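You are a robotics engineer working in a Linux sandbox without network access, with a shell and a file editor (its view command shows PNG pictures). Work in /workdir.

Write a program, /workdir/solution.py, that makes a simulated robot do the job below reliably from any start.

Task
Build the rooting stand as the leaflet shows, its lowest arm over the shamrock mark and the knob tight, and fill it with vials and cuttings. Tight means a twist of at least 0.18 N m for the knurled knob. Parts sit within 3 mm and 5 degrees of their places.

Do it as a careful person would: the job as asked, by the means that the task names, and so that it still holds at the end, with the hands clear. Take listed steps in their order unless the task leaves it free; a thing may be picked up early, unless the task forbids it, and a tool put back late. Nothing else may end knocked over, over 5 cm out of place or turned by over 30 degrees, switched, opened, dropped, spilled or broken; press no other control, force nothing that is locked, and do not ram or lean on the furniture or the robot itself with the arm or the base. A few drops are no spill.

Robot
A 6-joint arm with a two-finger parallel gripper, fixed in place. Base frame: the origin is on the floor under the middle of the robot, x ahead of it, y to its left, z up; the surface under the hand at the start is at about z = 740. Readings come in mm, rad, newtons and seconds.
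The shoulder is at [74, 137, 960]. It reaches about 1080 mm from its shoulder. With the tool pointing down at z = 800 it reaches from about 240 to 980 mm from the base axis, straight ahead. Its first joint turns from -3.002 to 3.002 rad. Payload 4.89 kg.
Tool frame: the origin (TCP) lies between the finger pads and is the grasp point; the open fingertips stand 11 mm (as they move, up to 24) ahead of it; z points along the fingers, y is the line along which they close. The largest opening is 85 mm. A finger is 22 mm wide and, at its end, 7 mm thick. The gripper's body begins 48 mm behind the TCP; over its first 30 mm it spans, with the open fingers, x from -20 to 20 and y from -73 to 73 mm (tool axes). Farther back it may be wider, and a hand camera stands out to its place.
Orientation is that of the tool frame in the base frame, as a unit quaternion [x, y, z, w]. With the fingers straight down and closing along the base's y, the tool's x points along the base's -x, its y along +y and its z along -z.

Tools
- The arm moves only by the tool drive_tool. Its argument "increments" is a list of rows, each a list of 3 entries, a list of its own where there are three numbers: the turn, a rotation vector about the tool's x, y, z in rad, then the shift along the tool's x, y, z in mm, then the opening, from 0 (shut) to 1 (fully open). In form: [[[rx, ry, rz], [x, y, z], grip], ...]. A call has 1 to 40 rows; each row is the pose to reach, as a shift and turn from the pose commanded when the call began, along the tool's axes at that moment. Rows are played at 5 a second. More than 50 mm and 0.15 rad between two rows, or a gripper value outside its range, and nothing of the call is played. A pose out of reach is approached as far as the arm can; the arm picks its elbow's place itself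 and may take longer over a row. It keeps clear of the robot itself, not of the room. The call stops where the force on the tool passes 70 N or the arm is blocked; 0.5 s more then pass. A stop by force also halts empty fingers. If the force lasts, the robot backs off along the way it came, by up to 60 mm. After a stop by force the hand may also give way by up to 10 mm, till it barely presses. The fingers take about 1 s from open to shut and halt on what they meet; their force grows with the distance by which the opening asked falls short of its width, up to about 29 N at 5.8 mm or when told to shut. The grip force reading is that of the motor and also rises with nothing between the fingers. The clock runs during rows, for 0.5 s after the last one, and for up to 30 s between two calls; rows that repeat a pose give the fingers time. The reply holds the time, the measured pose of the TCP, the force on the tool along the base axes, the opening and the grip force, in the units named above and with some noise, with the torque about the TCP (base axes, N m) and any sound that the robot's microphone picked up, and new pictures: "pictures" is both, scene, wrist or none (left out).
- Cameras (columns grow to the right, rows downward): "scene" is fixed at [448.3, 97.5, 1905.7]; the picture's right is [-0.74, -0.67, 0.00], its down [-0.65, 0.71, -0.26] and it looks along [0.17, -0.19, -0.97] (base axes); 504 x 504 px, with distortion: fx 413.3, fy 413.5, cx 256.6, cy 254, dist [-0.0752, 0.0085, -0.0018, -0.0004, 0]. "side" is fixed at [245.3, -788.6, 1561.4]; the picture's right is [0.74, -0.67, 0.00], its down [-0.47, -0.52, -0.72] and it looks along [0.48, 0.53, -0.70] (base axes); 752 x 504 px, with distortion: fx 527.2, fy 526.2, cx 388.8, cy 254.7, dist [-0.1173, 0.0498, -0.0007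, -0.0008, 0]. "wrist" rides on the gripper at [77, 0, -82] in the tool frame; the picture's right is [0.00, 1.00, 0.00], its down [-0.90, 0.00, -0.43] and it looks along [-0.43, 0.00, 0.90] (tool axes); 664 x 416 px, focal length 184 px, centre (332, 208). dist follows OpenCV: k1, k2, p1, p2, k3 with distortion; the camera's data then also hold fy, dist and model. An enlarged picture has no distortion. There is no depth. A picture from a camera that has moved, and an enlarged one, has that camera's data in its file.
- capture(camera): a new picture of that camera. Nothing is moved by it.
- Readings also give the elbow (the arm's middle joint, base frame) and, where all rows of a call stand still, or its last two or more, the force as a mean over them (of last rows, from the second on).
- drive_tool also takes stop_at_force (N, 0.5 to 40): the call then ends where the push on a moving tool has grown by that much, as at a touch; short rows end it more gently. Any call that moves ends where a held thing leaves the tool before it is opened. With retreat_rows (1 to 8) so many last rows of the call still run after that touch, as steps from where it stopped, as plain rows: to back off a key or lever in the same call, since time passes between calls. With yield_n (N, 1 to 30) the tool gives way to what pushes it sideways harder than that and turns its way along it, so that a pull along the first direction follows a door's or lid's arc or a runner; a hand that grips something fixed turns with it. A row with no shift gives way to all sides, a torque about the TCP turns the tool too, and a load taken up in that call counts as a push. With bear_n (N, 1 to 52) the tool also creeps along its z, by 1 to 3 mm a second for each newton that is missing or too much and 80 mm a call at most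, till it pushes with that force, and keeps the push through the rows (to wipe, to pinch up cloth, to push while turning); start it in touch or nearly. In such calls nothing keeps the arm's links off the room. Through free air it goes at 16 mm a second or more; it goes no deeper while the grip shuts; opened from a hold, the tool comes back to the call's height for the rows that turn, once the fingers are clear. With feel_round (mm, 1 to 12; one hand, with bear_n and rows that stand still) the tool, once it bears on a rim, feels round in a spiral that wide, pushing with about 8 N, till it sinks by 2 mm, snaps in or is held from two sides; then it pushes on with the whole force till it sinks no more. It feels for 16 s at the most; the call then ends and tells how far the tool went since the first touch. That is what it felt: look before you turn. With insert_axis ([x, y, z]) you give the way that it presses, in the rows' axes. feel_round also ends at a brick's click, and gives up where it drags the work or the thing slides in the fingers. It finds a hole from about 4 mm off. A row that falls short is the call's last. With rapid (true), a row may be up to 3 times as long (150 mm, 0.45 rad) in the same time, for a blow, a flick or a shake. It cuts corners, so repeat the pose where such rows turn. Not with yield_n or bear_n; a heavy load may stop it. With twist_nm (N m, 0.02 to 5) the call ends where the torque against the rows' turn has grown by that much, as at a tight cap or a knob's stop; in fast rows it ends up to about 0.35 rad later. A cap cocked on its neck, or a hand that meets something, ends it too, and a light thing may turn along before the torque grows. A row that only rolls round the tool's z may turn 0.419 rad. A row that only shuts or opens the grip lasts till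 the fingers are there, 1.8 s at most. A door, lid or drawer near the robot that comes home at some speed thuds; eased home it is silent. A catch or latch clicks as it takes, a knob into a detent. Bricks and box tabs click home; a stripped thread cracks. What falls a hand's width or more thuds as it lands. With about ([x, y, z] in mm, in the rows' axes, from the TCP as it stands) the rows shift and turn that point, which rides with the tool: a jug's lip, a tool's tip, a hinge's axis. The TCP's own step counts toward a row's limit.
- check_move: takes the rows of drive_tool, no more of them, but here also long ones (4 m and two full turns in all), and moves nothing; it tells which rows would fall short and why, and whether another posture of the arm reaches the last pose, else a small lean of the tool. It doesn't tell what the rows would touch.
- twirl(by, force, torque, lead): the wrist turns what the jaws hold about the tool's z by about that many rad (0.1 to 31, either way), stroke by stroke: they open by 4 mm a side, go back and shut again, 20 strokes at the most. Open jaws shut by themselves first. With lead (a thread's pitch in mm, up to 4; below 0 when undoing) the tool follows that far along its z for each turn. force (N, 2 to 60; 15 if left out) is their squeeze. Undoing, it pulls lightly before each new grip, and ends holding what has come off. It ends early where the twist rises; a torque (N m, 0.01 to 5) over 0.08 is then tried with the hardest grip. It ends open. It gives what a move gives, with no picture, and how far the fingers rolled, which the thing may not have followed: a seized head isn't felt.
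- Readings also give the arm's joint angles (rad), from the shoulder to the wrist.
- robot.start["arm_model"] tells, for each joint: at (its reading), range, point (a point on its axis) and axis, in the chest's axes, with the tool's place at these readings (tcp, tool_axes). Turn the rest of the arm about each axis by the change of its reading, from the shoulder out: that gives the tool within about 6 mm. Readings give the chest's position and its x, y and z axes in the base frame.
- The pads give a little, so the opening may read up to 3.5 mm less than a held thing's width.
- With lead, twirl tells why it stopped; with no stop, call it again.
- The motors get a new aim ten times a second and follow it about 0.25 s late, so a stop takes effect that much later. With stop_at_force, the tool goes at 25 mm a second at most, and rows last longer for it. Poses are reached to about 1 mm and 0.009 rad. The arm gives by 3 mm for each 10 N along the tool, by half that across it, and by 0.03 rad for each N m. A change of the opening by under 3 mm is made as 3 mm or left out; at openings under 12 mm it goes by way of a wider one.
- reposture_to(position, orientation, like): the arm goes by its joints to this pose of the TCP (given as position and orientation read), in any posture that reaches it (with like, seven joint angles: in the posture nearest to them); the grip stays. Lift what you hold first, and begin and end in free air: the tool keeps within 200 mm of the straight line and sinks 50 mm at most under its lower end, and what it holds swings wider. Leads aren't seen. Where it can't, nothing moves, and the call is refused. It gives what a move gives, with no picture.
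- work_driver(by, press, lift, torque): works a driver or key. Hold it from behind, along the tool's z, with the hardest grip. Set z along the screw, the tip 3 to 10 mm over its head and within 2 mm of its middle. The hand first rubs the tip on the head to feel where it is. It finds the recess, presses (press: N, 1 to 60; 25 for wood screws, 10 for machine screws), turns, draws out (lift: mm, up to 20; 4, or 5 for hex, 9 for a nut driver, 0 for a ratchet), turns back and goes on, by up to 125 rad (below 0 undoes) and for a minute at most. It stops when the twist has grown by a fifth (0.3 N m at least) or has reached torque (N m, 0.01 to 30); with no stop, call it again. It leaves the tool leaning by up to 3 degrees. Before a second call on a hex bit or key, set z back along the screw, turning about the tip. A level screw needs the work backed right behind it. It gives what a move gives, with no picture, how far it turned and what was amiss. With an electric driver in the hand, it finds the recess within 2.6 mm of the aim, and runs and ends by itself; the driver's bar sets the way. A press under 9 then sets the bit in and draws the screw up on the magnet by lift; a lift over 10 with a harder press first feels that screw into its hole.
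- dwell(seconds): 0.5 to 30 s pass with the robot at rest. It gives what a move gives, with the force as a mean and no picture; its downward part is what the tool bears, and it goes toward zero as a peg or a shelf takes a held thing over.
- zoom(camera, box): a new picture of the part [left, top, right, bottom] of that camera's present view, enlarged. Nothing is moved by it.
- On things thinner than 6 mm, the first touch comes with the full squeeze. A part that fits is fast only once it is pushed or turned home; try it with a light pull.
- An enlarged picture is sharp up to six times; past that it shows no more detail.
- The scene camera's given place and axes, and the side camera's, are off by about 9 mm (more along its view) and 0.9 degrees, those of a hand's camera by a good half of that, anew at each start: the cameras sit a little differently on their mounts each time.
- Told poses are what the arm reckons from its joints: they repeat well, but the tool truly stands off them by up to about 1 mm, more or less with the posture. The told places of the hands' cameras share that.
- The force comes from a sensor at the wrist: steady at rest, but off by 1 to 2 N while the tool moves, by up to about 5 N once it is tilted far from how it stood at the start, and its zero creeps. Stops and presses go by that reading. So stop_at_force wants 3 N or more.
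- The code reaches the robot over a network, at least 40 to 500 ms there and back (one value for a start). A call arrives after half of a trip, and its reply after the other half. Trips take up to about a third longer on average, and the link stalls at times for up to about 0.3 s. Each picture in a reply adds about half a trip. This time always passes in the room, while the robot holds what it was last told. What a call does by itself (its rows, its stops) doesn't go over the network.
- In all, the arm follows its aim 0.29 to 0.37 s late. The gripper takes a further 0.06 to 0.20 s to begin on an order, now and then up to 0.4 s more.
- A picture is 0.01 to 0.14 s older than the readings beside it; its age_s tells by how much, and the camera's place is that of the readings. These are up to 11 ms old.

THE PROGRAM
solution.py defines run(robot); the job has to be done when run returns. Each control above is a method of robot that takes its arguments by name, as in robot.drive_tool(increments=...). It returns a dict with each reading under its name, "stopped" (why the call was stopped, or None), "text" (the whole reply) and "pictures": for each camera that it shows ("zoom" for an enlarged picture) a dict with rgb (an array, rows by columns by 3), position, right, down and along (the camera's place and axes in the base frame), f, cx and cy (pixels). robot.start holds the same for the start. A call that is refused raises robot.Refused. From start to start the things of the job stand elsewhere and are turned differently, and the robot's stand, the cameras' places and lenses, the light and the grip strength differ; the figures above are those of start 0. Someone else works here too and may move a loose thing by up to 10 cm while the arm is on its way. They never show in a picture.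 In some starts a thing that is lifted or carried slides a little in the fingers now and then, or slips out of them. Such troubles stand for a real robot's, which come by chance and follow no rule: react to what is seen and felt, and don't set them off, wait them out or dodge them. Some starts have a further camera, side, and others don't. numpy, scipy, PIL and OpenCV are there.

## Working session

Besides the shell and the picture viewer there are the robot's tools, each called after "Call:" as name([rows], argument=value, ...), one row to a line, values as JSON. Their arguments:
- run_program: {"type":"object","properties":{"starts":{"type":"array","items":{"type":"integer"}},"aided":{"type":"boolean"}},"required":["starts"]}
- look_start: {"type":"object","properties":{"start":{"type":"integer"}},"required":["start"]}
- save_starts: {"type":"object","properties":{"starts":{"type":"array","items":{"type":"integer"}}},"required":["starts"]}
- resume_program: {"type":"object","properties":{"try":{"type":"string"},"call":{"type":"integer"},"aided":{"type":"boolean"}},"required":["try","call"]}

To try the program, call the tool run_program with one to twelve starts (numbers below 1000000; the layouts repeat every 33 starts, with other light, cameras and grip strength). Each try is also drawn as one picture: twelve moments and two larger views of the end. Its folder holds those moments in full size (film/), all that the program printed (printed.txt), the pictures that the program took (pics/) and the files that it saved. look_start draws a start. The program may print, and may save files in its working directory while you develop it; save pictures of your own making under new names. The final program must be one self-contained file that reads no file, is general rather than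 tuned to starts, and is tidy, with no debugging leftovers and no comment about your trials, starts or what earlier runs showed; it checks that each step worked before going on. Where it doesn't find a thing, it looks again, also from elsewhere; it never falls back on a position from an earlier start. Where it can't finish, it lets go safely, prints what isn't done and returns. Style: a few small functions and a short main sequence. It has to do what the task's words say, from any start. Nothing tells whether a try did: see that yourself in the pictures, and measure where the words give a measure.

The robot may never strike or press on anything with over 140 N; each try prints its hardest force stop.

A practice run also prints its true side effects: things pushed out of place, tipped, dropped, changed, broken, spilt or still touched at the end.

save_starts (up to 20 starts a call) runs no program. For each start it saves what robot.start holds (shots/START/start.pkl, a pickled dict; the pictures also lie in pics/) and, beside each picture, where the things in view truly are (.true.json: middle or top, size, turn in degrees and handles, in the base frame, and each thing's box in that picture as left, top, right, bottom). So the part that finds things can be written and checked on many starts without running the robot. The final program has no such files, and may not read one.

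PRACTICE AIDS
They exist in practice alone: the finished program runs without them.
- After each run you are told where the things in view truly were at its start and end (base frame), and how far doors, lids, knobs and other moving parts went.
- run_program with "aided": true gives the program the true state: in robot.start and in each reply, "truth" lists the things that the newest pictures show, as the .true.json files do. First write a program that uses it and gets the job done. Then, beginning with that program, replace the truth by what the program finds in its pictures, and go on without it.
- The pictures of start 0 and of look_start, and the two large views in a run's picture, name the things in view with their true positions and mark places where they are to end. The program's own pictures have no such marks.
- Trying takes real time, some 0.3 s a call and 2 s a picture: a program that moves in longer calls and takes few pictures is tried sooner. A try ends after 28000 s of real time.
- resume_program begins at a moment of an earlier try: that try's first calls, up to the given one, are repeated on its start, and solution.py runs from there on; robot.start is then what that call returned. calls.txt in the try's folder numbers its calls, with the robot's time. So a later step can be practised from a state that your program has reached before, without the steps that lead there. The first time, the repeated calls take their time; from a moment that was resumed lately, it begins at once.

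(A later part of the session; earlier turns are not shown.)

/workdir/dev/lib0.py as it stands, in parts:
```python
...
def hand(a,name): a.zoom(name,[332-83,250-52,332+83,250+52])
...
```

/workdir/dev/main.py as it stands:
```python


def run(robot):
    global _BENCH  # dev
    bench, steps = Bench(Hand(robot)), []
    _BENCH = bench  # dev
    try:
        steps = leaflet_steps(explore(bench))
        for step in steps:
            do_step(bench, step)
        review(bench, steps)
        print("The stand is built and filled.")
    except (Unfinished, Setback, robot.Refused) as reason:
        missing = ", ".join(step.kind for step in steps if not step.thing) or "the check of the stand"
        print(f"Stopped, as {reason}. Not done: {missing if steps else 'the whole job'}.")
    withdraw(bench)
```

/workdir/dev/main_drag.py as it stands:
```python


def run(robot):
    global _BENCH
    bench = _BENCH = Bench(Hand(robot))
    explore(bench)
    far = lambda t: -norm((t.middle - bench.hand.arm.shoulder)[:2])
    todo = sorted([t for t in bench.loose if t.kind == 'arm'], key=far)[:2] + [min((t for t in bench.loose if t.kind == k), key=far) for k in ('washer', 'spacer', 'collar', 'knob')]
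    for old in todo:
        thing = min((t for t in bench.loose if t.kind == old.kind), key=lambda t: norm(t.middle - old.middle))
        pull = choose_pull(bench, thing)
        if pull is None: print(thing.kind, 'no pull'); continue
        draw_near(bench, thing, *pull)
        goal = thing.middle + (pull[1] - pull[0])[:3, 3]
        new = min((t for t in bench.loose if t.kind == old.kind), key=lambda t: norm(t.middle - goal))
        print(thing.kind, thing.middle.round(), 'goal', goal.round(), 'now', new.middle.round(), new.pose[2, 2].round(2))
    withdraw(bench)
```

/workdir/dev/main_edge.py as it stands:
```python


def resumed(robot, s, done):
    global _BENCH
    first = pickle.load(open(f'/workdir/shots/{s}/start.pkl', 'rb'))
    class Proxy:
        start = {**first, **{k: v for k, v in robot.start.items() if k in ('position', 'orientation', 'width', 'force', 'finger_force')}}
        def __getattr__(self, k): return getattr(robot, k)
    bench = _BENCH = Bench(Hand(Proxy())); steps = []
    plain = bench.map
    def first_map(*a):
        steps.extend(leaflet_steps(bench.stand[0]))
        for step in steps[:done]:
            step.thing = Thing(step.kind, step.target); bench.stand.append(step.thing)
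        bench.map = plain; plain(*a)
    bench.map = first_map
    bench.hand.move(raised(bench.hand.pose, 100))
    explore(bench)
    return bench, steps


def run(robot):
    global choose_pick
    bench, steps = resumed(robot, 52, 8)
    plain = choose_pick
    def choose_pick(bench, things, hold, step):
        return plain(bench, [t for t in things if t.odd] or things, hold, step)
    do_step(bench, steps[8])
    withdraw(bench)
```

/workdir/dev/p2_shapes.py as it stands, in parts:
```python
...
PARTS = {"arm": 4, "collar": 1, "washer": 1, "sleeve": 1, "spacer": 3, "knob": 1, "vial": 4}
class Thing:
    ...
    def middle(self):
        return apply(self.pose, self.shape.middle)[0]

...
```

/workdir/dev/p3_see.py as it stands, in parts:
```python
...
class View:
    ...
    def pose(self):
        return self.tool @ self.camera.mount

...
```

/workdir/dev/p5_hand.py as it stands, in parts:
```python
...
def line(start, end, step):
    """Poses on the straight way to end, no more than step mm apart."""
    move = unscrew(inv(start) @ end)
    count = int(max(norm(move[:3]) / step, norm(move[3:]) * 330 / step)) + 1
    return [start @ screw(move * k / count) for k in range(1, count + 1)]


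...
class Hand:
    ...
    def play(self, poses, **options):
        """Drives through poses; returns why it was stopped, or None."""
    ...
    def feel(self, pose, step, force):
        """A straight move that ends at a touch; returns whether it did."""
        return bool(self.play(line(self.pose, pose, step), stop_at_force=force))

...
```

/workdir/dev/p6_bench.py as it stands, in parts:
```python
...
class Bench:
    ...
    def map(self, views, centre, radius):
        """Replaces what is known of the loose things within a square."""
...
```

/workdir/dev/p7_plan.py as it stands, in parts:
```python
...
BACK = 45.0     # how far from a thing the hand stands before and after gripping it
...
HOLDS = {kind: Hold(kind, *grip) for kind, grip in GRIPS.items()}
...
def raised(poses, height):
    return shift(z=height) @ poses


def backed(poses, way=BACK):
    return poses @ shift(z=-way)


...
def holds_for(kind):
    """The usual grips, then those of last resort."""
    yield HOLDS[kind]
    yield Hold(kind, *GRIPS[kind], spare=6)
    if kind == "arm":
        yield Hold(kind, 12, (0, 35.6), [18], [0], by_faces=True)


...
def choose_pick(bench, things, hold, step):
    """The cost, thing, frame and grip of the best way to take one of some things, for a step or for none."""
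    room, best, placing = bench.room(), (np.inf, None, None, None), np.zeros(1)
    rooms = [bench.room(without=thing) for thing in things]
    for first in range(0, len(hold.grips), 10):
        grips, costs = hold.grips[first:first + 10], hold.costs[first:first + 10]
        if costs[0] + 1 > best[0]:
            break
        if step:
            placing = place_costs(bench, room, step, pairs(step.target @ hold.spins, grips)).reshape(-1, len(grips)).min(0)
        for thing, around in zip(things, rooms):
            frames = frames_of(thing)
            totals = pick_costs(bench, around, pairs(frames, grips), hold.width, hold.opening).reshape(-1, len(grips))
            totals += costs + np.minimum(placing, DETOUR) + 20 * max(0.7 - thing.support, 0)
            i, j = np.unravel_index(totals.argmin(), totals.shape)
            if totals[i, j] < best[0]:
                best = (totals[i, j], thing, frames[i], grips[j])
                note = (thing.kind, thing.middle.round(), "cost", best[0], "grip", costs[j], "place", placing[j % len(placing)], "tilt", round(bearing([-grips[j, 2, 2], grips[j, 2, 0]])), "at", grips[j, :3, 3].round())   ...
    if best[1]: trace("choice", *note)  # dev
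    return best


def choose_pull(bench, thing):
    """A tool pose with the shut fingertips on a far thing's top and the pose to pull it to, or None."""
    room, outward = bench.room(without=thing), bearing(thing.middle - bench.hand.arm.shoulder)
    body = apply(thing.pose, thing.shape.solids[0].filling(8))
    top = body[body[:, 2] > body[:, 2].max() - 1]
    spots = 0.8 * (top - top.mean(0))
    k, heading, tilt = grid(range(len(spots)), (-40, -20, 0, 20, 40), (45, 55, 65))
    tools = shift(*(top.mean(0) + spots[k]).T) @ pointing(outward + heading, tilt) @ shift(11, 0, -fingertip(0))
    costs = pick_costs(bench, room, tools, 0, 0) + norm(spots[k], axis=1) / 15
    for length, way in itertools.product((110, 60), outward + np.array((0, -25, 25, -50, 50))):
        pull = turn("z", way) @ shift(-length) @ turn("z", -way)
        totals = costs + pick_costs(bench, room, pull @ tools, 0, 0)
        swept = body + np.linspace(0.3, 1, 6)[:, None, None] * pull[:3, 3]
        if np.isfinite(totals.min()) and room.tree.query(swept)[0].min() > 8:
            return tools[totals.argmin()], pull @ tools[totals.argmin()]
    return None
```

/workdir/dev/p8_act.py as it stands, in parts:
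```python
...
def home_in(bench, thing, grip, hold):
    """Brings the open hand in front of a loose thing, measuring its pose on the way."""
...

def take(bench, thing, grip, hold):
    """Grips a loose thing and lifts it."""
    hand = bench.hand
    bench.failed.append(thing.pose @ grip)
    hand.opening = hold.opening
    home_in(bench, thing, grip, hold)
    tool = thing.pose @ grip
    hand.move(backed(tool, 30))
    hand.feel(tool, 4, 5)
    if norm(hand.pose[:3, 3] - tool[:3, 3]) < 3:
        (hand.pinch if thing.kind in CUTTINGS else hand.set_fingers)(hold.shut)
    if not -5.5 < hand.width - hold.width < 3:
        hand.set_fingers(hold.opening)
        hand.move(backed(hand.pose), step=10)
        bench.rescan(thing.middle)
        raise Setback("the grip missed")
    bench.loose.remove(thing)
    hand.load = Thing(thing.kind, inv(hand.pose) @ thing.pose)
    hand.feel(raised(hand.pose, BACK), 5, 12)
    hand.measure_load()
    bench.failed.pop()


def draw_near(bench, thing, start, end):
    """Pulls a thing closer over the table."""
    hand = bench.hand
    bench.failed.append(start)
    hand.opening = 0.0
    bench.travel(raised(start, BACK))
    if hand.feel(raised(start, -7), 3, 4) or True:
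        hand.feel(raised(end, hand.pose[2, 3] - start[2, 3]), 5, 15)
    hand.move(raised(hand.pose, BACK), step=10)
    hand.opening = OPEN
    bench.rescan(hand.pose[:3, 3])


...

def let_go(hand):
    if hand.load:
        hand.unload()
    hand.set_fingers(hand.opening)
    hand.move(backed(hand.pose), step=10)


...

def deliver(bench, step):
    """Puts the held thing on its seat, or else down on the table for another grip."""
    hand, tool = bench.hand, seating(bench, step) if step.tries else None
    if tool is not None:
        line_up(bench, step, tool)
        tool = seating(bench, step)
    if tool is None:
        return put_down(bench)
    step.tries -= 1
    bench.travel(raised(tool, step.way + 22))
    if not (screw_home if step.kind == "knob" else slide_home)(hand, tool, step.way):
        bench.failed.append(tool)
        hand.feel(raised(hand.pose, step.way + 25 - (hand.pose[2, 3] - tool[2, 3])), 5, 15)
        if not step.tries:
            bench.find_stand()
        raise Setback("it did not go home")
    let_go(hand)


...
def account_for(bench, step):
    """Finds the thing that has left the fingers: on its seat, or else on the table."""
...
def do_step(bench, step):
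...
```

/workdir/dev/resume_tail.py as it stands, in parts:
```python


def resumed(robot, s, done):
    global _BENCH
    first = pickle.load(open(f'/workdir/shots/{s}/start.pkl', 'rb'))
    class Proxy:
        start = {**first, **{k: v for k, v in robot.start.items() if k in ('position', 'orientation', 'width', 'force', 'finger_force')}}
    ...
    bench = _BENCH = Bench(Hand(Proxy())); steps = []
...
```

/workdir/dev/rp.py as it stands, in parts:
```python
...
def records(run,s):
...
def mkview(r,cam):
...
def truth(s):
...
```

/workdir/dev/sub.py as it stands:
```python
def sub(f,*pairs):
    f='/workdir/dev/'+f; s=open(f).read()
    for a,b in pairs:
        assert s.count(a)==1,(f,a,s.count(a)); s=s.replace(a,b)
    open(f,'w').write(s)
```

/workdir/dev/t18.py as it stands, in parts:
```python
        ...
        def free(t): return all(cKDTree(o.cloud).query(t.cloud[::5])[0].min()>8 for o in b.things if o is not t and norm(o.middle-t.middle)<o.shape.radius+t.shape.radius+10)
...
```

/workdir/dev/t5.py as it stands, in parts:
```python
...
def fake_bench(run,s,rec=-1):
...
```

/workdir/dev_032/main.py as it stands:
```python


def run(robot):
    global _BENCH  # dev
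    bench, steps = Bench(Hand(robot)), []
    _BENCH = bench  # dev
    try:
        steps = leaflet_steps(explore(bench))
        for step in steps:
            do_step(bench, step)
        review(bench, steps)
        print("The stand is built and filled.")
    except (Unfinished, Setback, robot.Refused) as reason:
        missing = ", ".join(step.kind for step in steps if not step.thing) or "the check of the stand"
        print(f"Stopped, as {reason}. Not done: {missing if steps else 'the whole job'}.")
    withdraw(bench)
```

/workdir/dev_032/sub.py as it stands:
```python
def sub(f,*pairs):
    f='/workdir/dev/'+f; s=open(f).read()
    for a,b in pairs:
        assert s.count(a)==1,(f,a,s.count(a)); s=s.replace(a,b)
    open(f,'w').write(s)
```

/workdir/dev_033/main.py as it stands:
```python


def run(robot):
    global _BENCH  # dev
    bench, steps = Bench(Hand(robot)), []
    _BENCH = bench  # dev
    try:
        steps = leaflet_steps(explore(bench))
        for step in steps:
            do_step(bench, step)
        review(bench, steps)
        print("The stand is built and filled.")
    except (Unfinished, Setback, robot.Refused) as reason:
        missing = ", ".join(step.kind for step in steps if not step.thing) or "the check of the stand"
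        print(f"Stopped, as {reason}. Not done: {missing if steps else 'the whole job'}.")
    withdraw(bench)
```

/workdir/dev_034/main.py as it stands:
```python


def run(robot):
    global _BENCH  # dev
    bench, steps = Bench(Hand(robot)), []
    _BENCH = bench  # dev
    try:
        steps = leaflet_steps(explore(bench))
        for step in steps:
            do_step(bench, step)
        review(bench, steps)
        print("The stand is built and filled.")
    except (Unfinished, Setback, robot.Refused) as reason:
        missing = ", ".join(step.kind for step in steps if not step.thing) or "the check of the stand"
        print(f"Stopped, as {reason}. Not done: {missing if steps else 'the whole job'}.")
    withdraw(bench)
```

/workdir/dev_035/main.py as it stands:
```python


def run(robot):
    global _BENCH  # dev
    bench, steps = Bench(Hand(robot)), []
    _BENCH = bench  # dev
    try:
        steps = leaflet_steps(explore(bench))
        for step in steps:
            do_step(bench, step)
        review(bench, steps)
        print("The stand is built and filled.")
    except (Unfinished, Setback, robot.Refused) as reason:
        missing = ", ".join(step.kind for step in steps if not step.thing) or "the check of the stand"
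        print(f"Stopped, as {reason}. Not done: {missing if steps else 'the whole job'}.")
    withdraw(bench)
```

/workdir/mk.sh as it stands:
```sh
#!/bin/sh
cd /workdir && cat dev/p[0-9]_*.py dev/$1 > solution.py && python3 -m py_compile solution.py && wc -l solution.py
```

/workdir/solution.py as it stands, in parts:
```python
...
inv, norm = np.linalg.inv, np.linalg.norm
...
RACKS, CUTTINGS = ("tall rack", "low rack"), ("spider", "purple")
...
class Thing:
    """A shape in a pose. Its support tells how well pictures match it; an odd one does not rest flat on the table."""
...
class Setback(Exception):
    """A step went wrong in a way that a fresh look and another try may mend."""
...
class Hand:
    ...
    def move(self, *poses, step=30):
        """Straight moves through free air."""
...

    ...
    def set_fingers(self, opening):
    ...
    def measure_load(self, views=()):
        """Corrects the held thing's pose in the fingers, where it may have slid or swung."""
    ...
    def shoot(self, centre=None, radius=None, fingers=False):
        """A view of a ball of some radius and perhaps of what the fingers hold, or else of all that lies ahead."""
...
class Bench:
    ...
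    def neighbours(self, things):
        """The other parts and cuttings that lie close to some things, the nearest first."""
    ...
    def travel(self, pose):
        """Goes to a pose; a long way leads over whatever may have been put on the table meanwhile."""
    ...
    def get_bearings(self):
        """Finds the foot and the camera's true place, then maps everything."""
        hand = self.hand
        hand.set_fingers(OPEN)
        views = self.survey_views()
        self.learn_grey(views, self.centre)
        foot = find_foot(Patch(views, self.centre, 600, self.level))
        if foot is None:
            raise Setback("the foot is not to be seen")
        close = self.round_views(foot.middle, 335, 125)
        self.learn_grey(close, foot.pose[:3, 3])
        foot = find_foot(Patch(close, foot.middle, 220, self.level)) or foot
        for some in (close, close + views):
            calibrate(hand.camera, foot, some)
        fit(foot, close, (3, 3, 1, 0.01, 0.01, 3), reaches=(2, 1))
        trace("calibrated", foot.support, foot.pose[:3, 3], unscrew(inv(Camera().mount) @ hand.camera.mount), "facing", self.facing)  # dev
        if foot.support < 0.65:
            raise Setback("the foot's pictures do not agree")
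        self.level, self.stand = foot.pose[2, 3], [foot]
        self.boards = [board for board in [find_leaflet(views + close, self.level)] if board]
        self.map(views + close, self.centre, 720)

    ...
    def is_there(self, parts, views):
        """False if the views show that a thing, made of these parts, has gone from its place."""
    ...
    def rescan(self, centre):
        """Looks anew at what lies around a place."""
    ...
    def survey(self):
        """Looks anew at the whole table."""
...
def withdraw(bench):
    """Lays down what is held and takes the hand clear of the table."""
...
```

Call:
run_program(starts=[14])

```text
start 14: the program ran to its end; ended at 372 s after 121 calls; force stops 0; side effects: none; picture: runs/047_start14/film.png
truly, at the start (base frame, mm): marble foot middle [735.0, -323.0, 838.0], turned -126.0 degrees; foot collar middle [648.0, -157.0, 746.0], turned -54.0 degrees; long sleeve middle [903.0, 105.0, 760.0], turned -61.0 degrees; oak arm middle [736.0, -76.0, 746.0], turned -122.0 degrees; spacer ring middle [916.0, -214.0, 748.0], turned -149.0 degrees; oak arm middle [870.0, 6.0, 746.0], turned 122.0 degrees; spacer ring middle [783.0, 84.0, 748.0], turned -38.0 degrees; oak arm middle [977.0, -84.0, 746.0], turned 175.0 degrees; spacer ring middle [546.0, -69.0, 748.0], turned -67.0 degrees; oak arm middle [1087.0, -296.0, 746.0], turned -45.0 degrees; top washer middle [799.0, -196.0, 744.0], turned 180.0 degrees; blue vial middle [573.0, -565.0, 776.0], turned -146.0 degrees; spider plantlet middle [435.0, -418.0, 773.0], turned 62.0 degrees; blue vial middle [362.0, -589.0, 776.0], turned 73.0 degrees; purple cutting middle [277.0, -413.0, 757.0], turned -50.0 degrees; blue vial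 middle [628.0, -227.0, 776.0], turned -134.0 degrees
truly, at the end (base frame, mm): marble foot middle [735.0, -323.0, 838.0], turned -126.0 degrees; foot collar middle [545.0, -131.0, 746.0], turned -56.0 degrees; long sleeve middle [903.0, 105.0, 760.0], turned -61.0 degrees; oak arm middle [736.0, -76.0, 746.0], turned -122.0 degrees; spacer ring middle [831.0, -146.0, 748.0], turned -154.0 degrees; oak arm middle [870.0, 6.0, 746.0], turned 122.0 degrees; spacer ring middle [783.0, 84.0, 748.0], turned -38.0 degrees; oak arm middle [916.0, -105.0, 746.0], turned 176.0 degrees; spacer ring middle [546.0, -69.0, 748.0], turned -67.0 degrees; oak arm middle [1076.0, -293.0, 746.0], turned -44.0 degrees; top washer middle [776.0, -200.0, 744.0], turned -178.0 degrees; blue vial middle [573.0, -565.0, 776.0], turned -146.0 degrees; spider plantlet middle [435.0, -418.0, 773.0], turned 62.0 degrees; blue vial middle [362.0, -589.0, 776.0], turned 73.0 degrees; purple cutting middle [277.0, -413.0, 757.0], turned -50.0 degrees; blue vial middle [628.0, -227.0, 776.0], turned -134.0 degrees
arm [1087. -297.  746.] goal [ 981. -266.  746.] now [1076. -292.  746.] 1.0
arm [977. -84. 746.] goal [ 873. -121.  746.] now [ 917. -104.  746.] 1.0
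washer [ 798. -195.  745.] goal [ 690. -215.  745.] now [ 775. -199.  745.] 1.0
spacer [ 915. -213.  748.] goal [ 830. -144.  748.] now [ 830. -146.  748.] 1.0
collar [ 649. -157.  746.] goal [ 543. -129.  746.] now [ 545. -132.  746.] 1.0
knob [ 300. -520.  752.] goal [ 194. -491.  752.] now [ 294. -518.  752.] 1.0
```

```bash
cd /workdir && grep "play [0-9]* \(4\|15\) " runs/047_start14/trace.txt | cut -c1-250
```

```text
 112   play 18 4 [1040.50 -267.60 776.10] miss [4.29, -0.52, -3.84] [0.02, 0.16, 0.13] F [1.6, 2.1, 1.3] T [-0.19 0.06 -0.24] w 0.00 21.30 t 107.10 stopped in row 18: the force on the tool changed by as much as was asked; the commanded pose now lies 
 116   play 23 15 [934.10 -237.10 776.30] miss [0.1, 0.09, -0.18] [0.1, -0.3, 0.05] F [1.7, 2.6, 0.7] T [-0.21 0.12 -0.30] w 0.00 20.80 t 112.50  
 150   play 18 4 [970.80 -74.50 776.10] miss [4.23, 0.11, -4.13] [-0.08, 0.01, -0.07] F [0.7, 2.7, 1.5] T [-0.26 0.00 -0.24] w 0.00 19.50 t 156.30 stopped in row 18: the force on the tool changed by as much as was asked; the commanded pose now lies o
 157   play 22 15 [867.90 -111.20 776.10] miss [0.1, -0.69, 0.1] [0.06, 0.06, -0.01] F [2.3, 3.4, 3.4] T [-0.23 0.05 -0.31] w 0.00 23.10 t 161.40  
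 185   play 18 4 [792.90 -181.20 772.90] miss [4.24, -0.26, -3.86] [-0.21, -0.02, 0.18] F [1.0, 2.4, 1.4] T [-0.20 0.08 -0.25] w 0.00 23.30 t 201.70 stopped in row 18: the force on the tool changed by as much as was asked; the commanded pose now lies
 189   play 23 15 [684.70 -200.70 772.90] miss [0.24, -0.3, 0.24] [0.18, -0.04, -0.1] F [1.4, 2.6, 0.2] T [-0.23 0.09 -0.29] w 0.00 23.70 t 207.00  
 217   play 18 4 [910.20 -205.70 773.90] miss [0.0, -0.29, 0.39] [0.1, 0.11, -0.17] F [1.7, 3.2, 0.9] T [-0.26 0.15 -0.35] w 0.00 21.10 t 248.80  
 223   play 23 15 [823.80 -136.30 773.80] miss [-0.36, 0.35, -0.21] [-0.06, 0.1, -0.18] F [2.1, 2.5, 1.2] T [-0.22 0.16 -0.34] w 0.00 20.70 t 254.20  
 250   play 18 4 [643.10 -149.30 770.50] miss [-0.27, 0.19, -0.43] [-0.18, -0.24, -0.02] F [1.8, 2.8, 1.2] T [-0.19 0.19 -0.33] w 0.00 22.00 t 295.00  
 255   play 22 15 [537.90 -121.80 770.80] miss [0.81, -0.18, 0.39] [0.28, -0.14, 0.34] F [2.6, 3.0, 2.2] T [-0.30 0.06 -0.33] w 0.00 21.30 t 300.10  
 281   play 18 4 [303.00 -511.20 788.30] miss [4.97, -0.34, -4.66] [-0.13, 0.08, 0.05] F [2.1, -0.6, 1.9] T [0.19 0.09 -0.17] w 0.00 19.20 t 338.40 stopped in row 18: the force on the tool changed by as much as was asked; the commanded pose now lies 
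 284   play 23 15 [196.30 -481.70 788.40] miss [-0.11, 0.36, -0.25] [-0.05, 0.15, 0.09] F [2.0, -0.5, 0.9] T [0.18 0.12 -0.18] w 0.00 22.90 t 343.80  
```

```bash
cd /workdir && python3 - <<'E'
exec(open('dev/sub.py').read())
sub('p8_act.py',('''    if hand.feel(raised(start, -7), 3, 4) or True:
        hand.feel(raised(end, hand.pose[2, 3] - start[2, 3]), 5, 15)
''','''    hand.feel(raised(start, -7), 3, 4)
    pressed = max(hand.pose[2, 3] - start[2, 3] - 2.5, -7)
    hand.play(line(raised(start, pressed), raised(end, pressed), 5), stop_at_force=20)
'''))
E
sed -i "s/('washer', 'spacer', 'collar', 'knob')/('washer', 'knob')/" dev/main_drag.py; ./mk.sh main_drag.py
```

```text
1652 solution.py
```

Call:
run_program(starts=[14])

```text
start 14: the program ran to its end; ended at 281 s after 95 calls; force stops 0; side effects: none; picture: runs/048_start14/film.png
truly, at the start (base frame, mm): marble foot middle [735.0, -323.0, 838.0], turned -126.0 degrees; foot collar middle [648.0, -157.0, 746.0], turned -54.0 degrees; long sleeve middle [903.0, 105.0, 760.0], turned -61.0 degrees; oak arm middle [736.0, -76.0, 746.0], turned -122.0 degrees; spacer ring middle [916.0, -214.0, 748.0], turned -149.0 degrees; oak arm middle [870.0, 6.0, 746.0], turned 122.0 degrees; spacer ring middle [783.0, 84.0, 748.0], turned -38.0 degrees; oak arm middle [977.0, -84.0, 746.0], turned 175.0 degrees; spacer ring middle [546.0, -69.0, 748.0], turned -67.0 degrees; oak arm middle [1087.0, -296.0, 746.0], turned -45.0 degrees; top washer middle [799.0, -196.0, 744.0], turned 180.0 degrees; blue vial middle [573.0, -565.0, 776.0], turned -146.0 degrees; spider plantlet middle [435.0, -418.0, 773.0], turned 62.0 degrees; blue vial middle [362.0, -589.0, 776.0], turned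 73.0 degrees; purple cutting middle [277.0, -413.0, 757.0], turned -50.0 degrees; blue vial middle [628.0, -227.0, 776.0], turned -134.0 degrees
truly, at the end (base frame, mm): marble foot middle [735.0, -323.0, 838.0], turned -126.0 degrees; foot collar middle [648.0, -157.0, 746.0], turned -54.0 degrees; long sleeve middle [903.0, 105.0, 760.0], turned -61.0 degrees; oak arm middle [736.0, -76.0, 746.0], turned -122.0 degrees; spacer ring middle [916.0, -214.0, 748.0], turned -149.0 degrees; oak arm middle [870.0, 6.0, 746.0], turned 122.0 degrees; spacer ring middle [783.0, 84.0, 748.0], turned -38.0 degrees; oak arm middle [874.0, -121.0, 746.0], turned 175.0 degrees; spacer ring middle [546.0, -69.0, 748.0], turned -67.0 degrees; oak arm middle [984.0, -262.0, 746.0], turned -39.0 degrees; top washer middle [693.0, -208.0, 744.0], turned -172.0 degrees; blue vial middle [573.0, -565.0, 776.0], turned -146.0 degrees; spider plantlet middle [435.0, -418.0, 773.0], turned 62.0 degrees; blue vial middle [362.0, -589.0, 776.0], turned 73.0 degrees; purple cutting middle [277.0, -413.0, 757.0], turned -50.0 degrees; blue vial middle [628.0, -227.0, 776.0], turned -134.0 degrees
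arm [1088. -296.  746.] goal [ 982. -266.  746.] now [ 984. -262.  746.] 1.0
arm [977. -84. 746.] goal [ 874. -121.  746.] now [ 874. -121.  746.] 1.0
washer [ 798. -195.  744.] goal [ 690. -214.  744.] now [ 693. -207.  744.] 1.0
knob [ 300. -519.  752.] goal [ 194. -490.  752.] now [ 194. -491.  752.] 1.0
```

```bash
cd /workdir && python3 - <<'E'
exec(open('dev/sub.py').read())
s=open('dev/p8_act.py').read()
a=s.index('def take(bench'); b=s.index('def let_go')
s=s[:a]+'''def take(bench, things, hold, step=None):
    """Grips one of some loose things, for a step or to lay it down anew, and lifts it; tells whether a grip was free."""
    hand, (thing, frame, grip) = bench.hand, choose_pick(bench, things, hold, step)
    if thing is None:
        return False
    thing.pose, hand.opening = frame, hold.opening
    bench.failed.append(thing.pose @ grip)
    home_in(bench, thing, grip, hold)
    tool = thing.pose @ grip
    hand.move(backed(tool, 30))
    hand.feel(tool, 4, 5)
    if norm(hand.pose[:3, 3] - tool[:3, 3]) < 3:
        (hand.pinch if thing.kind in CUTTINGS else hand.set_fingers)(hold.shut)
    if not -5.5 < hand.width - hold.width < 3:
        hand.set_fingers(hold.opening)
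        hand.move(backed(hand.pose), step=10)
        bench.rescan(thing.middle)
        raise Setback("the grip missed")
    bench.loose.remove(thing)
    hand.load = Thing(thing.kind, inv(hand.pose) @ thing.pose)
    if step:
        step.tries = 2
    hand.feel(raised(hand.pose, BACK), 5, 12)
    hand.measure_load()
    bench.failed.pop()
    return True


def draw_near(bench, thing):
    """Pulls a loose thing closer over the table; tells whether there was room for that."""
    hand, (start, end) = bench.hand, choose_pull(bench, thing)
    if start is None:
        return False
    bench.failed.append(start)
    hand.opening = 0.0
    bench.travel(raised(start, BACK))
    if bench.is_there([thing], [hand.shoot(thing.middle, thing.shape.radius + 20)]):
        hand.feel(raised(start, -7), 3, 4)
        pressed = max(hand.pose[2, 3] - start[2, 3] - 2.5, -7)
        hand.play(line(raised(start, pressed), raised(end, pressed), 5), stop_at_force=20)
        hand.move(raised(hand.pose, BACK), step=10)
    bench.rescan((thing.middle + hand.pose[:3, 3]) / 2)
    return True


def fetch(bench, step):
    """Takes up a thing for a step. Where no grip is free, pulls it closer or takes up one that lies in its way."""
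    wanted, step.tries = [thing for thing in bench.loose if thing.kind == step.kind], 0
    far = [thing for thing in wanted if norm((thing.middle - bench.hand.arm.shoulder)[:2]) > 950]
    if not (any(take(bench, wanted, hold, None if hold.by_faces else step) for hold in holds_for(step.kind))
            or any(draw_near(bench, thing) for thing in far)
            or any(take(bench, [other], HOLDS[other.kind]) for other in bench.neighbours(wanted))
            or any(draw_near(bench, thing) for thing in wanted)):
        bench.survey()
        raise Setback("none is to be seen or reached")


'''+s[b:]
open('dev/p8_act.py','w').write(s)
sub('p8_act.py',('''                deliver(bench, step)
            account_for(bench, step)
''','''                deliver(bench, step)
            if hand.lost:
                account_for(bench, step)
'''))
sub('p7_plan.py',('"""The cost, thing, frame and grip of the best way','"""The thing, frame and grip of the best way'),
('''  # dev
    return best
''','''  # dev
    return best[1:]
'''),
('''    """A tool pose with the shut fingertips on a far thing's top and the pose to pull it to, or None."""''','''    """A tool pose with the shut fingertips on a low thing's top, and the pose to pull it to."""'''),
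('''norm(spots[k], axis=1) / 15
''','''norm(spots[k], axis=1) / 15
    costs[tools[:, 2, 3] > bench.level + 70] = np.inf
''') if 0 else ('''    spots = 0.8 *''','''    if top[0, 2] > bench.level + 35:
        return None, None
    spots = 0.8 *'''),
("(0, -25, 25, -50, 50)","(0, -25, 25, -50, 50, -80, 80)"),
('''pull @ tools[totals.argmin()]
    return None
''','''pull @ tools[totals.argmin()]
    return None, None
'''))
E
cat dev/resume_tail.py > dev/main_edge.py; cat >> dev/main_edge.py <<'E'


def run(robot):
    global choose_pick
    bench, steps = resumed(robot, 52, 4)
    do_step(bench, steps[4]); do_step(bench, steps[5])
    plain = choose_pick
    def choose_pick(bench, things, hold, step):
        return plain(bench, [t for t in things if t.odd] or things, hold, step)
    for step in steps[6:9]: do_step(bench, step)
    withdraw(bench)
E
./mk.sh main_edge.py; sed -i 's/foot.support < 0.65/foot.support < 0.3/' solution.py
```

```text
1674 solution.py
```

Call:
resume_program(try="035_start52", call=145)

```text
start 52: the program ran to its end; ended at 758 s after 200 calls; force stops 0; side effects: none; picture: runs/049_start52/film.png
truly, at the start (base frame, mm): marble foot middle [662.0, -449.0, 838.0], turned 3.0 degrees; foot collar middle [804.0, -218.0, 746.0], turned -139.0 degrees; long sleeve middle [767.0, -140.0, 760.0], turned 79.0 degrees; oak arm middle [586.0, -95.0, 746.0], turned -158.0 degrees; spacer ring middle [724.0, 5.0, 748.0], turned 168.0 degrees; oak arm middle [856.0, -89.0, 746.0], turned -59.0 degrees; spacer ring middle [705.0, -259.0, 748.0], turned -87.0 degrees; oak arm middle [1020.0, -312.0, 746.0], turned -99.0 degrees; spacer ring middle [874.0, -264.0, 748.0], turned 54.0 degrees; oak arm middle [954.0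, -213.0, 746.0], turned -124.0 degrees; top washer middle [678.0, -199.0, 744.0], turned -36.0 degrees; blue vial middle [502.0, -333.0, 776.0], turned 74.0 degrees; spider plantlet middle [430.0, -468.0, 753.0], turned 145.0 degrees; blue vial middle [541.0, -771.0, 776.0], turned -17.0 degrees; purple cutting middle [217.0, -491.0, 757.0], turned -22.0 degrees; blue vial middle [304.0, -713.0, 776.0], turned 166.0 degrees
truly, at the end (base frame, mm): marble foot middle [662.0, -449.0, 838.0], turned 3.0 degrees; foot collar middle [662.0, -449.0, 772.0], turned -175.0 degrees; long sleeve middle [661.0, -449.0, 798.0], turned 84.0 degrees; oak arm middle [664.0, -487.0, 824.0], turned -87.0 degrees; spacer ring middle [662.0, -450.0, 866.0], turned 169.0 degrees; oak arm middle [659.0, -412.0, 879.0], turned 93.0 degrees; spacer ring middle [662.0, -449.0, 894.0], turned -14.0 degrees; oak arm middle [624.0, -451.0, 906.0], turned -177.0 degrees; spacer ring middle [662.0, -450.0, 838.0], turned 44.0 degrees; oak arm middle [699.0, -447.0, 851.0], turned 3.0 degrees; top washer middle [678.0, -199.0, 744.0], turned -36.0 degrees; blue vial middle [502.0, -333.0, 776.0], turned 74.0 degrees; spider plantlet middle [430.0, -468.0, 753.0], turned 145.0 degrees; blue vial middle [541.0, -771.0, 776.0], turned -17.0 degrees; purple cutting middle [217.0, -491.0, 757.0], turned -22.0 degrees; blue vial middle [304.0, -713.0, 776.0], turned 166.0 degrees
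6 arm things are not where they were
```

```bash
cd /workdir && grep -v "view " runs/049_start52/trace.txt | sed -n '/STEP 6 arm 0/,$p' | awk '/put down/{p=7} {if(p>0||$2!="play")print; p--}' | cut -c1-250 | head -50
```

```text
 255 STEP 6 arm 0
 255 choice arm [864.0, -222.0, 759.0] cost 0.00 grip 0.00 place 0.00 tilt -34 at [36.0, 25.0, 6.0]
 258 homing 0.94 True [-0.08, 0.26, -0.61] []
 260 homing 0.95 True [-0.4, 0.4, 0.12] []
 266 load 0.96 0.96 [-0.4, -0.24, 0.32] [-0.2, -0.01, 0.01]
 266 put down arm [581.29, -62.73, 755.68] 3.00
 270   play 21 [664.70 -56.60 883.20] miss [1.12, -0.06, 0.25] [0.42, -0.18, -0.26] F [-0.1, 0.4, -1.4] T [-0.10 -0.06 -0.02] w 11.90 29.20 t 541.10  
 272   play 7 [607.70 -36.00 823.50] miss [-0.73, 0.78, 0.82] [-0.19, -0.21, 0.33] F [-1.0, 0.8, -2.2] T [-0.22 -0.20 0.05] w 11.90 30.00 t 543.30  
 275   play 19 4 [607.20 -36.50 779.30] miss [-0.11, -6.79, -9.51] [-0.02, -0.29, 0.32] F [-1.6, 0.8, -1.9] T [-0.20 -0.27 0.08] w 11.90 30.10 t 547.40 stopped in row 18: the force on the tool changed by as much as was asked; the commanded pose now l
 276   play 3 [607.30 -36.50 779.40] miss [-0.09, -0.1, -0.05] [-0.02, 0.42, -0.25] F [-1.4, 1.3, -1.6] T [-0.24 -0.24 0.05] w 25.90 0.10 t 549.10  
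 277   play 3 [607.30 -36.50 779.40] miss [-0.0, 0.0, 0.0] [-0.0, -0.0, 0.0] F [-1.3, 1.2, -1.7] T [-0.25 -0.24 0.05] w 25.90 0.10 t 550.40  
 278   play 7 [594.00 -13.20 815.90] miss [-0.18, 0.76, -0.29] [-0.0, -0.0, 0.0] F [-0.3, 1.0, -1.6] T [-0.22 -0.12 -0.04] w 25.90 0.00 t 552.60  
 291 map [[washer [679.0, -200.0, 745.0] 0.81] [arm [612.0, -42.0, 747.0] 0.72]]
 291 STEP 6 arm 1
 291 choice arm [612.0, -42.0, 747.0] cost 0.15 grip 0.00 place 0.00 tilt 45 at [9.0, -0.0, 26.0]
 294 homing 0.89 True [0.27, -0.1, -0.09] []
 296 homing 0.49 False [0.22, -0.09, -0.17] [arm]
 308 map [[washer [679.0, -200.0, 746.0] 0.82] [arm [648.0, 14.0, 747.0] 0.75]]
 308 SETBACK things are not where they were
 308 STEP 6 arm 2
 308 choice arm [648.0, 14.0, 747.0] cost 0.14 grip 0.00 place 0.00 tilt 45 at [9.0, -0.0, 26.0]
 311 homing 0.90 True [0.18, 0.46, -0.08] []
 313 homing 0.91 True [0.64, 0.18, 0.0] []
 319 load 0.93 0.93 [0.18, -0.26, -0.17] [0.03, 0.01, -0.08]
 325 stand 0.46 [-1.35, 1.07, 0.0] -0.03
 325 load 0.75 0.75 [-0.84, -0.12, 0.94] [0.01, 0.09, -0.05]
 331 slid [-0.55, -0.32, 40.94] [0.0, -0.1, -0.1]
 339 slid [-0.65, -0.12, -0.66] [-0.4, 0.3, 4.3]
 343 seated arm 1 0.86 [-0.6, 0.64, -0.5] [-1.19, 1.6, -0.64]
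 343 STEP 7 spacer 0
 344 choice spacer [705.0, -259.0, 749.0] cost 0.98 grip 0.88 place 0.04 tilt 45 at [-10.0, 0.0, 28.0]
 346 homing 0.95 True [0.39, -0.06, 0.0] []
 348 homing 0.86 True [0.46, 0.14, 0.11] []
 355 load 0.63 0.63 [-0.02, -0.34, 0.37] [-0.0, -0.03, -0.01]
 362 stand 0.47 [0.41, -0.85, 0.03] -0.00
 362 load 0.76 0.76 [-0.06, -0.56, 0.14] [-0.06, 0.23, -0.06]
 373 slid [0.26, 0.05, -1.16] [0.3, 0.3, 3.8]
 378 seated spacer 1 0.61 [-0.72, 0.84, 0.15] [-0.39, -1.39, 0.05]
 378 STEP 8 arm 0
 410 map [[arm [916.0, -279.0, 747.0] 0.77]]
 410 STEP 8 arm 1
 410 choice arm [916.0, -279.0, 747.0] cost 0.57 grip 0.36 place 0.08 tilt 27 at [-6.0, 0.0, 27.0]
 413 homing 0.85 True [-0.1, 0.31, -0.04] []
 415 homing 0.90 True [0.15, 0.25, -0.19] []
 421 load 0.96 0.96 [-0.17, -0.12, 0.21] [-0.05, 0.1, -0.1]
 425 stand 0.70 [-0.21, 0.37, 0.0] 0.01
 425 load 0.88 0.88 [0.14, 0.01, -0.16] [0.06, -0.13, -0.18]
 438 slid [0.03, -0.05, -0.83] [0.2, -0.8, 3.5]
 444 seated arm 1 0.82 [-1.12, -0.05, 0.33] [-0.02, 4.37, -0.26]
```

```bash
cd /workdir && cat > dev/t39.py <<'E'
exec(open('dev/t5.py').read().split('STACK=')[0])
import collections
for a in sys.argv[1:]:
    run,s=map(int,a.split(':')); R=records(run,s)
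    n=next(k for k,r in enumerate(R) if r['state'] and r['state']['loose']); B=fake_bench(run,s,n); old=B.loose
    B.centre=np.r_[np.mean([t.middle for t in old],0)[:2],B.level]
    cam=B.hand.camera; cam.mount,cam.grey=R[n]['mount'],R[n]['grey']; V=[mkview(r,cam) for r in R[:n]]
    t0=time.time(); B.loose=[]; B.map(V,B.centre,720); T=truth(s)
    c=collections.Counter(t.kind for t in B.loose); want={**PARTS,'spider':2,'purple':2,'tall rack':1,'low rack':1}
    err=[(t.kind,round(float(min(norm(t.middle[:2]-x['centre'][:2]) for x in T)),1),round(float(t.support),2)) for t in B.loose]
    print(s,'%.0fs'%(time.time()-t0),{k:c[k] for k in want if c[k]!=want[k]},[e for e in err if 'rack' in e[0] or e[1]>4.5 or e[2]<.6],flush=True)
E
export OMP_NUM_THREADS=1; (timeout 560 python3 dev/t39.py 27:3 26:1 25:6 26:13 27:5 > /tmp/a.txt 2>&1 &) ; timeout 560 python3 dev/t39.py 35:37 48:14 26:7 11:9 11:16 > /tmp/b.txt 2>&1; sleep 15; cat /tmp/a.txt /tmp/b.txt
```

```text
3 54s {} [('tall rack', 108.3, 0.86), ('low rack', 89.2, 0.8), ('knob', 94.8, 0.94), ('vial', 102.7, 0.86), ('purple', 130.3, 0.83), ('spider', 146.1, 0.79)]
1 41s {} [('tall rack', 134.5, 0.89), ('low rack', 56.2, 0.88), ('vial', 74.2, 0.87), ('knob', 73.4, 0.81), ('purple', 62.9, 0.88), ('spider', 109.8, 0.86)]
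6 52s {} [('tall rack', 199.4, 0.92), ('low rack', 108.9, 0.86), ('knob', 289.4, 0.94), ('vial', 141.8, 0.85), ('purple', 151.9, 0.86), ('spider', 93.9, 0.85)]
13 49s {} [('tall rack', 181.5, 0.91), ('low rack', 154.1, 0.87), ('knob', 73.7, 0.88), ('vial', 150.3, 0.82), ('spider', 129.4, 0.83), ('purple', 236.4, 0.83)]
5 49s {} [('tall rack', 236.2, 0.87), ('low rack', 139.7, 0.86), ('knob', 116.7, 0.94), ('vial', 246.3, 0.89), ('spider', 244.0, 0.87), ('purple', 295.9, 0.88)]
37 54s {} [('tall rack', 72.0, 0.93), ('low rack', 40.3, 0.86), ('knob', 119.5, 0.92), ('vial', 118.9, 0.84), ('spider', 195.8, 0.85), ('purple', 166.8, 0.82)]
14 51s {} [('tall rack', 101.4, 0.86), ('low rack', 97.7, 0.81), ('vial', 140.8, 0.89), ('knob', 93.4, 0.79), ('purple', 75.8, 0.82), ('spider', 236.0, 0.79)]
7 53s {} [('tall rack', 170.0, 0.94), ('low rack', 172.9, 0.9), ('knob', 72.1, 0.92), ('vial', 207.7, 0.85), ('spider', 85.6, 0.84), ('purple', 150.8, 0.8)]
9 51s {'spacer': 4} [('tall rack', 119.8, 0.95), ('low rack', 105.6, 0.88), ('vial', 105.2, 0.85), ('knob', 216.0, 0.71), ('spacer', 546.3, 0.52), ('spider', 76.0, 0.84), ('purple', 298.9, 0.82)]
16 51s {} [('tall rack', 168.4, 0.89), ('low rack', 165.4, 0.85), ('vial', 102.5, 0.86), ('knob', 189.1, 0.84), ('purple', 73.0, 0.85), ('spider', 138.4, 0.67)]
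```

```bash
cd /workdir && ./mk.sh main.py && cp solution.py dev/solution_050.py && rm -rf dev_050 && mkdir dev_050 && cp dev/p[0-9]_*.py dev/main.py dev_050/
```

```text
1660 solution.py
```

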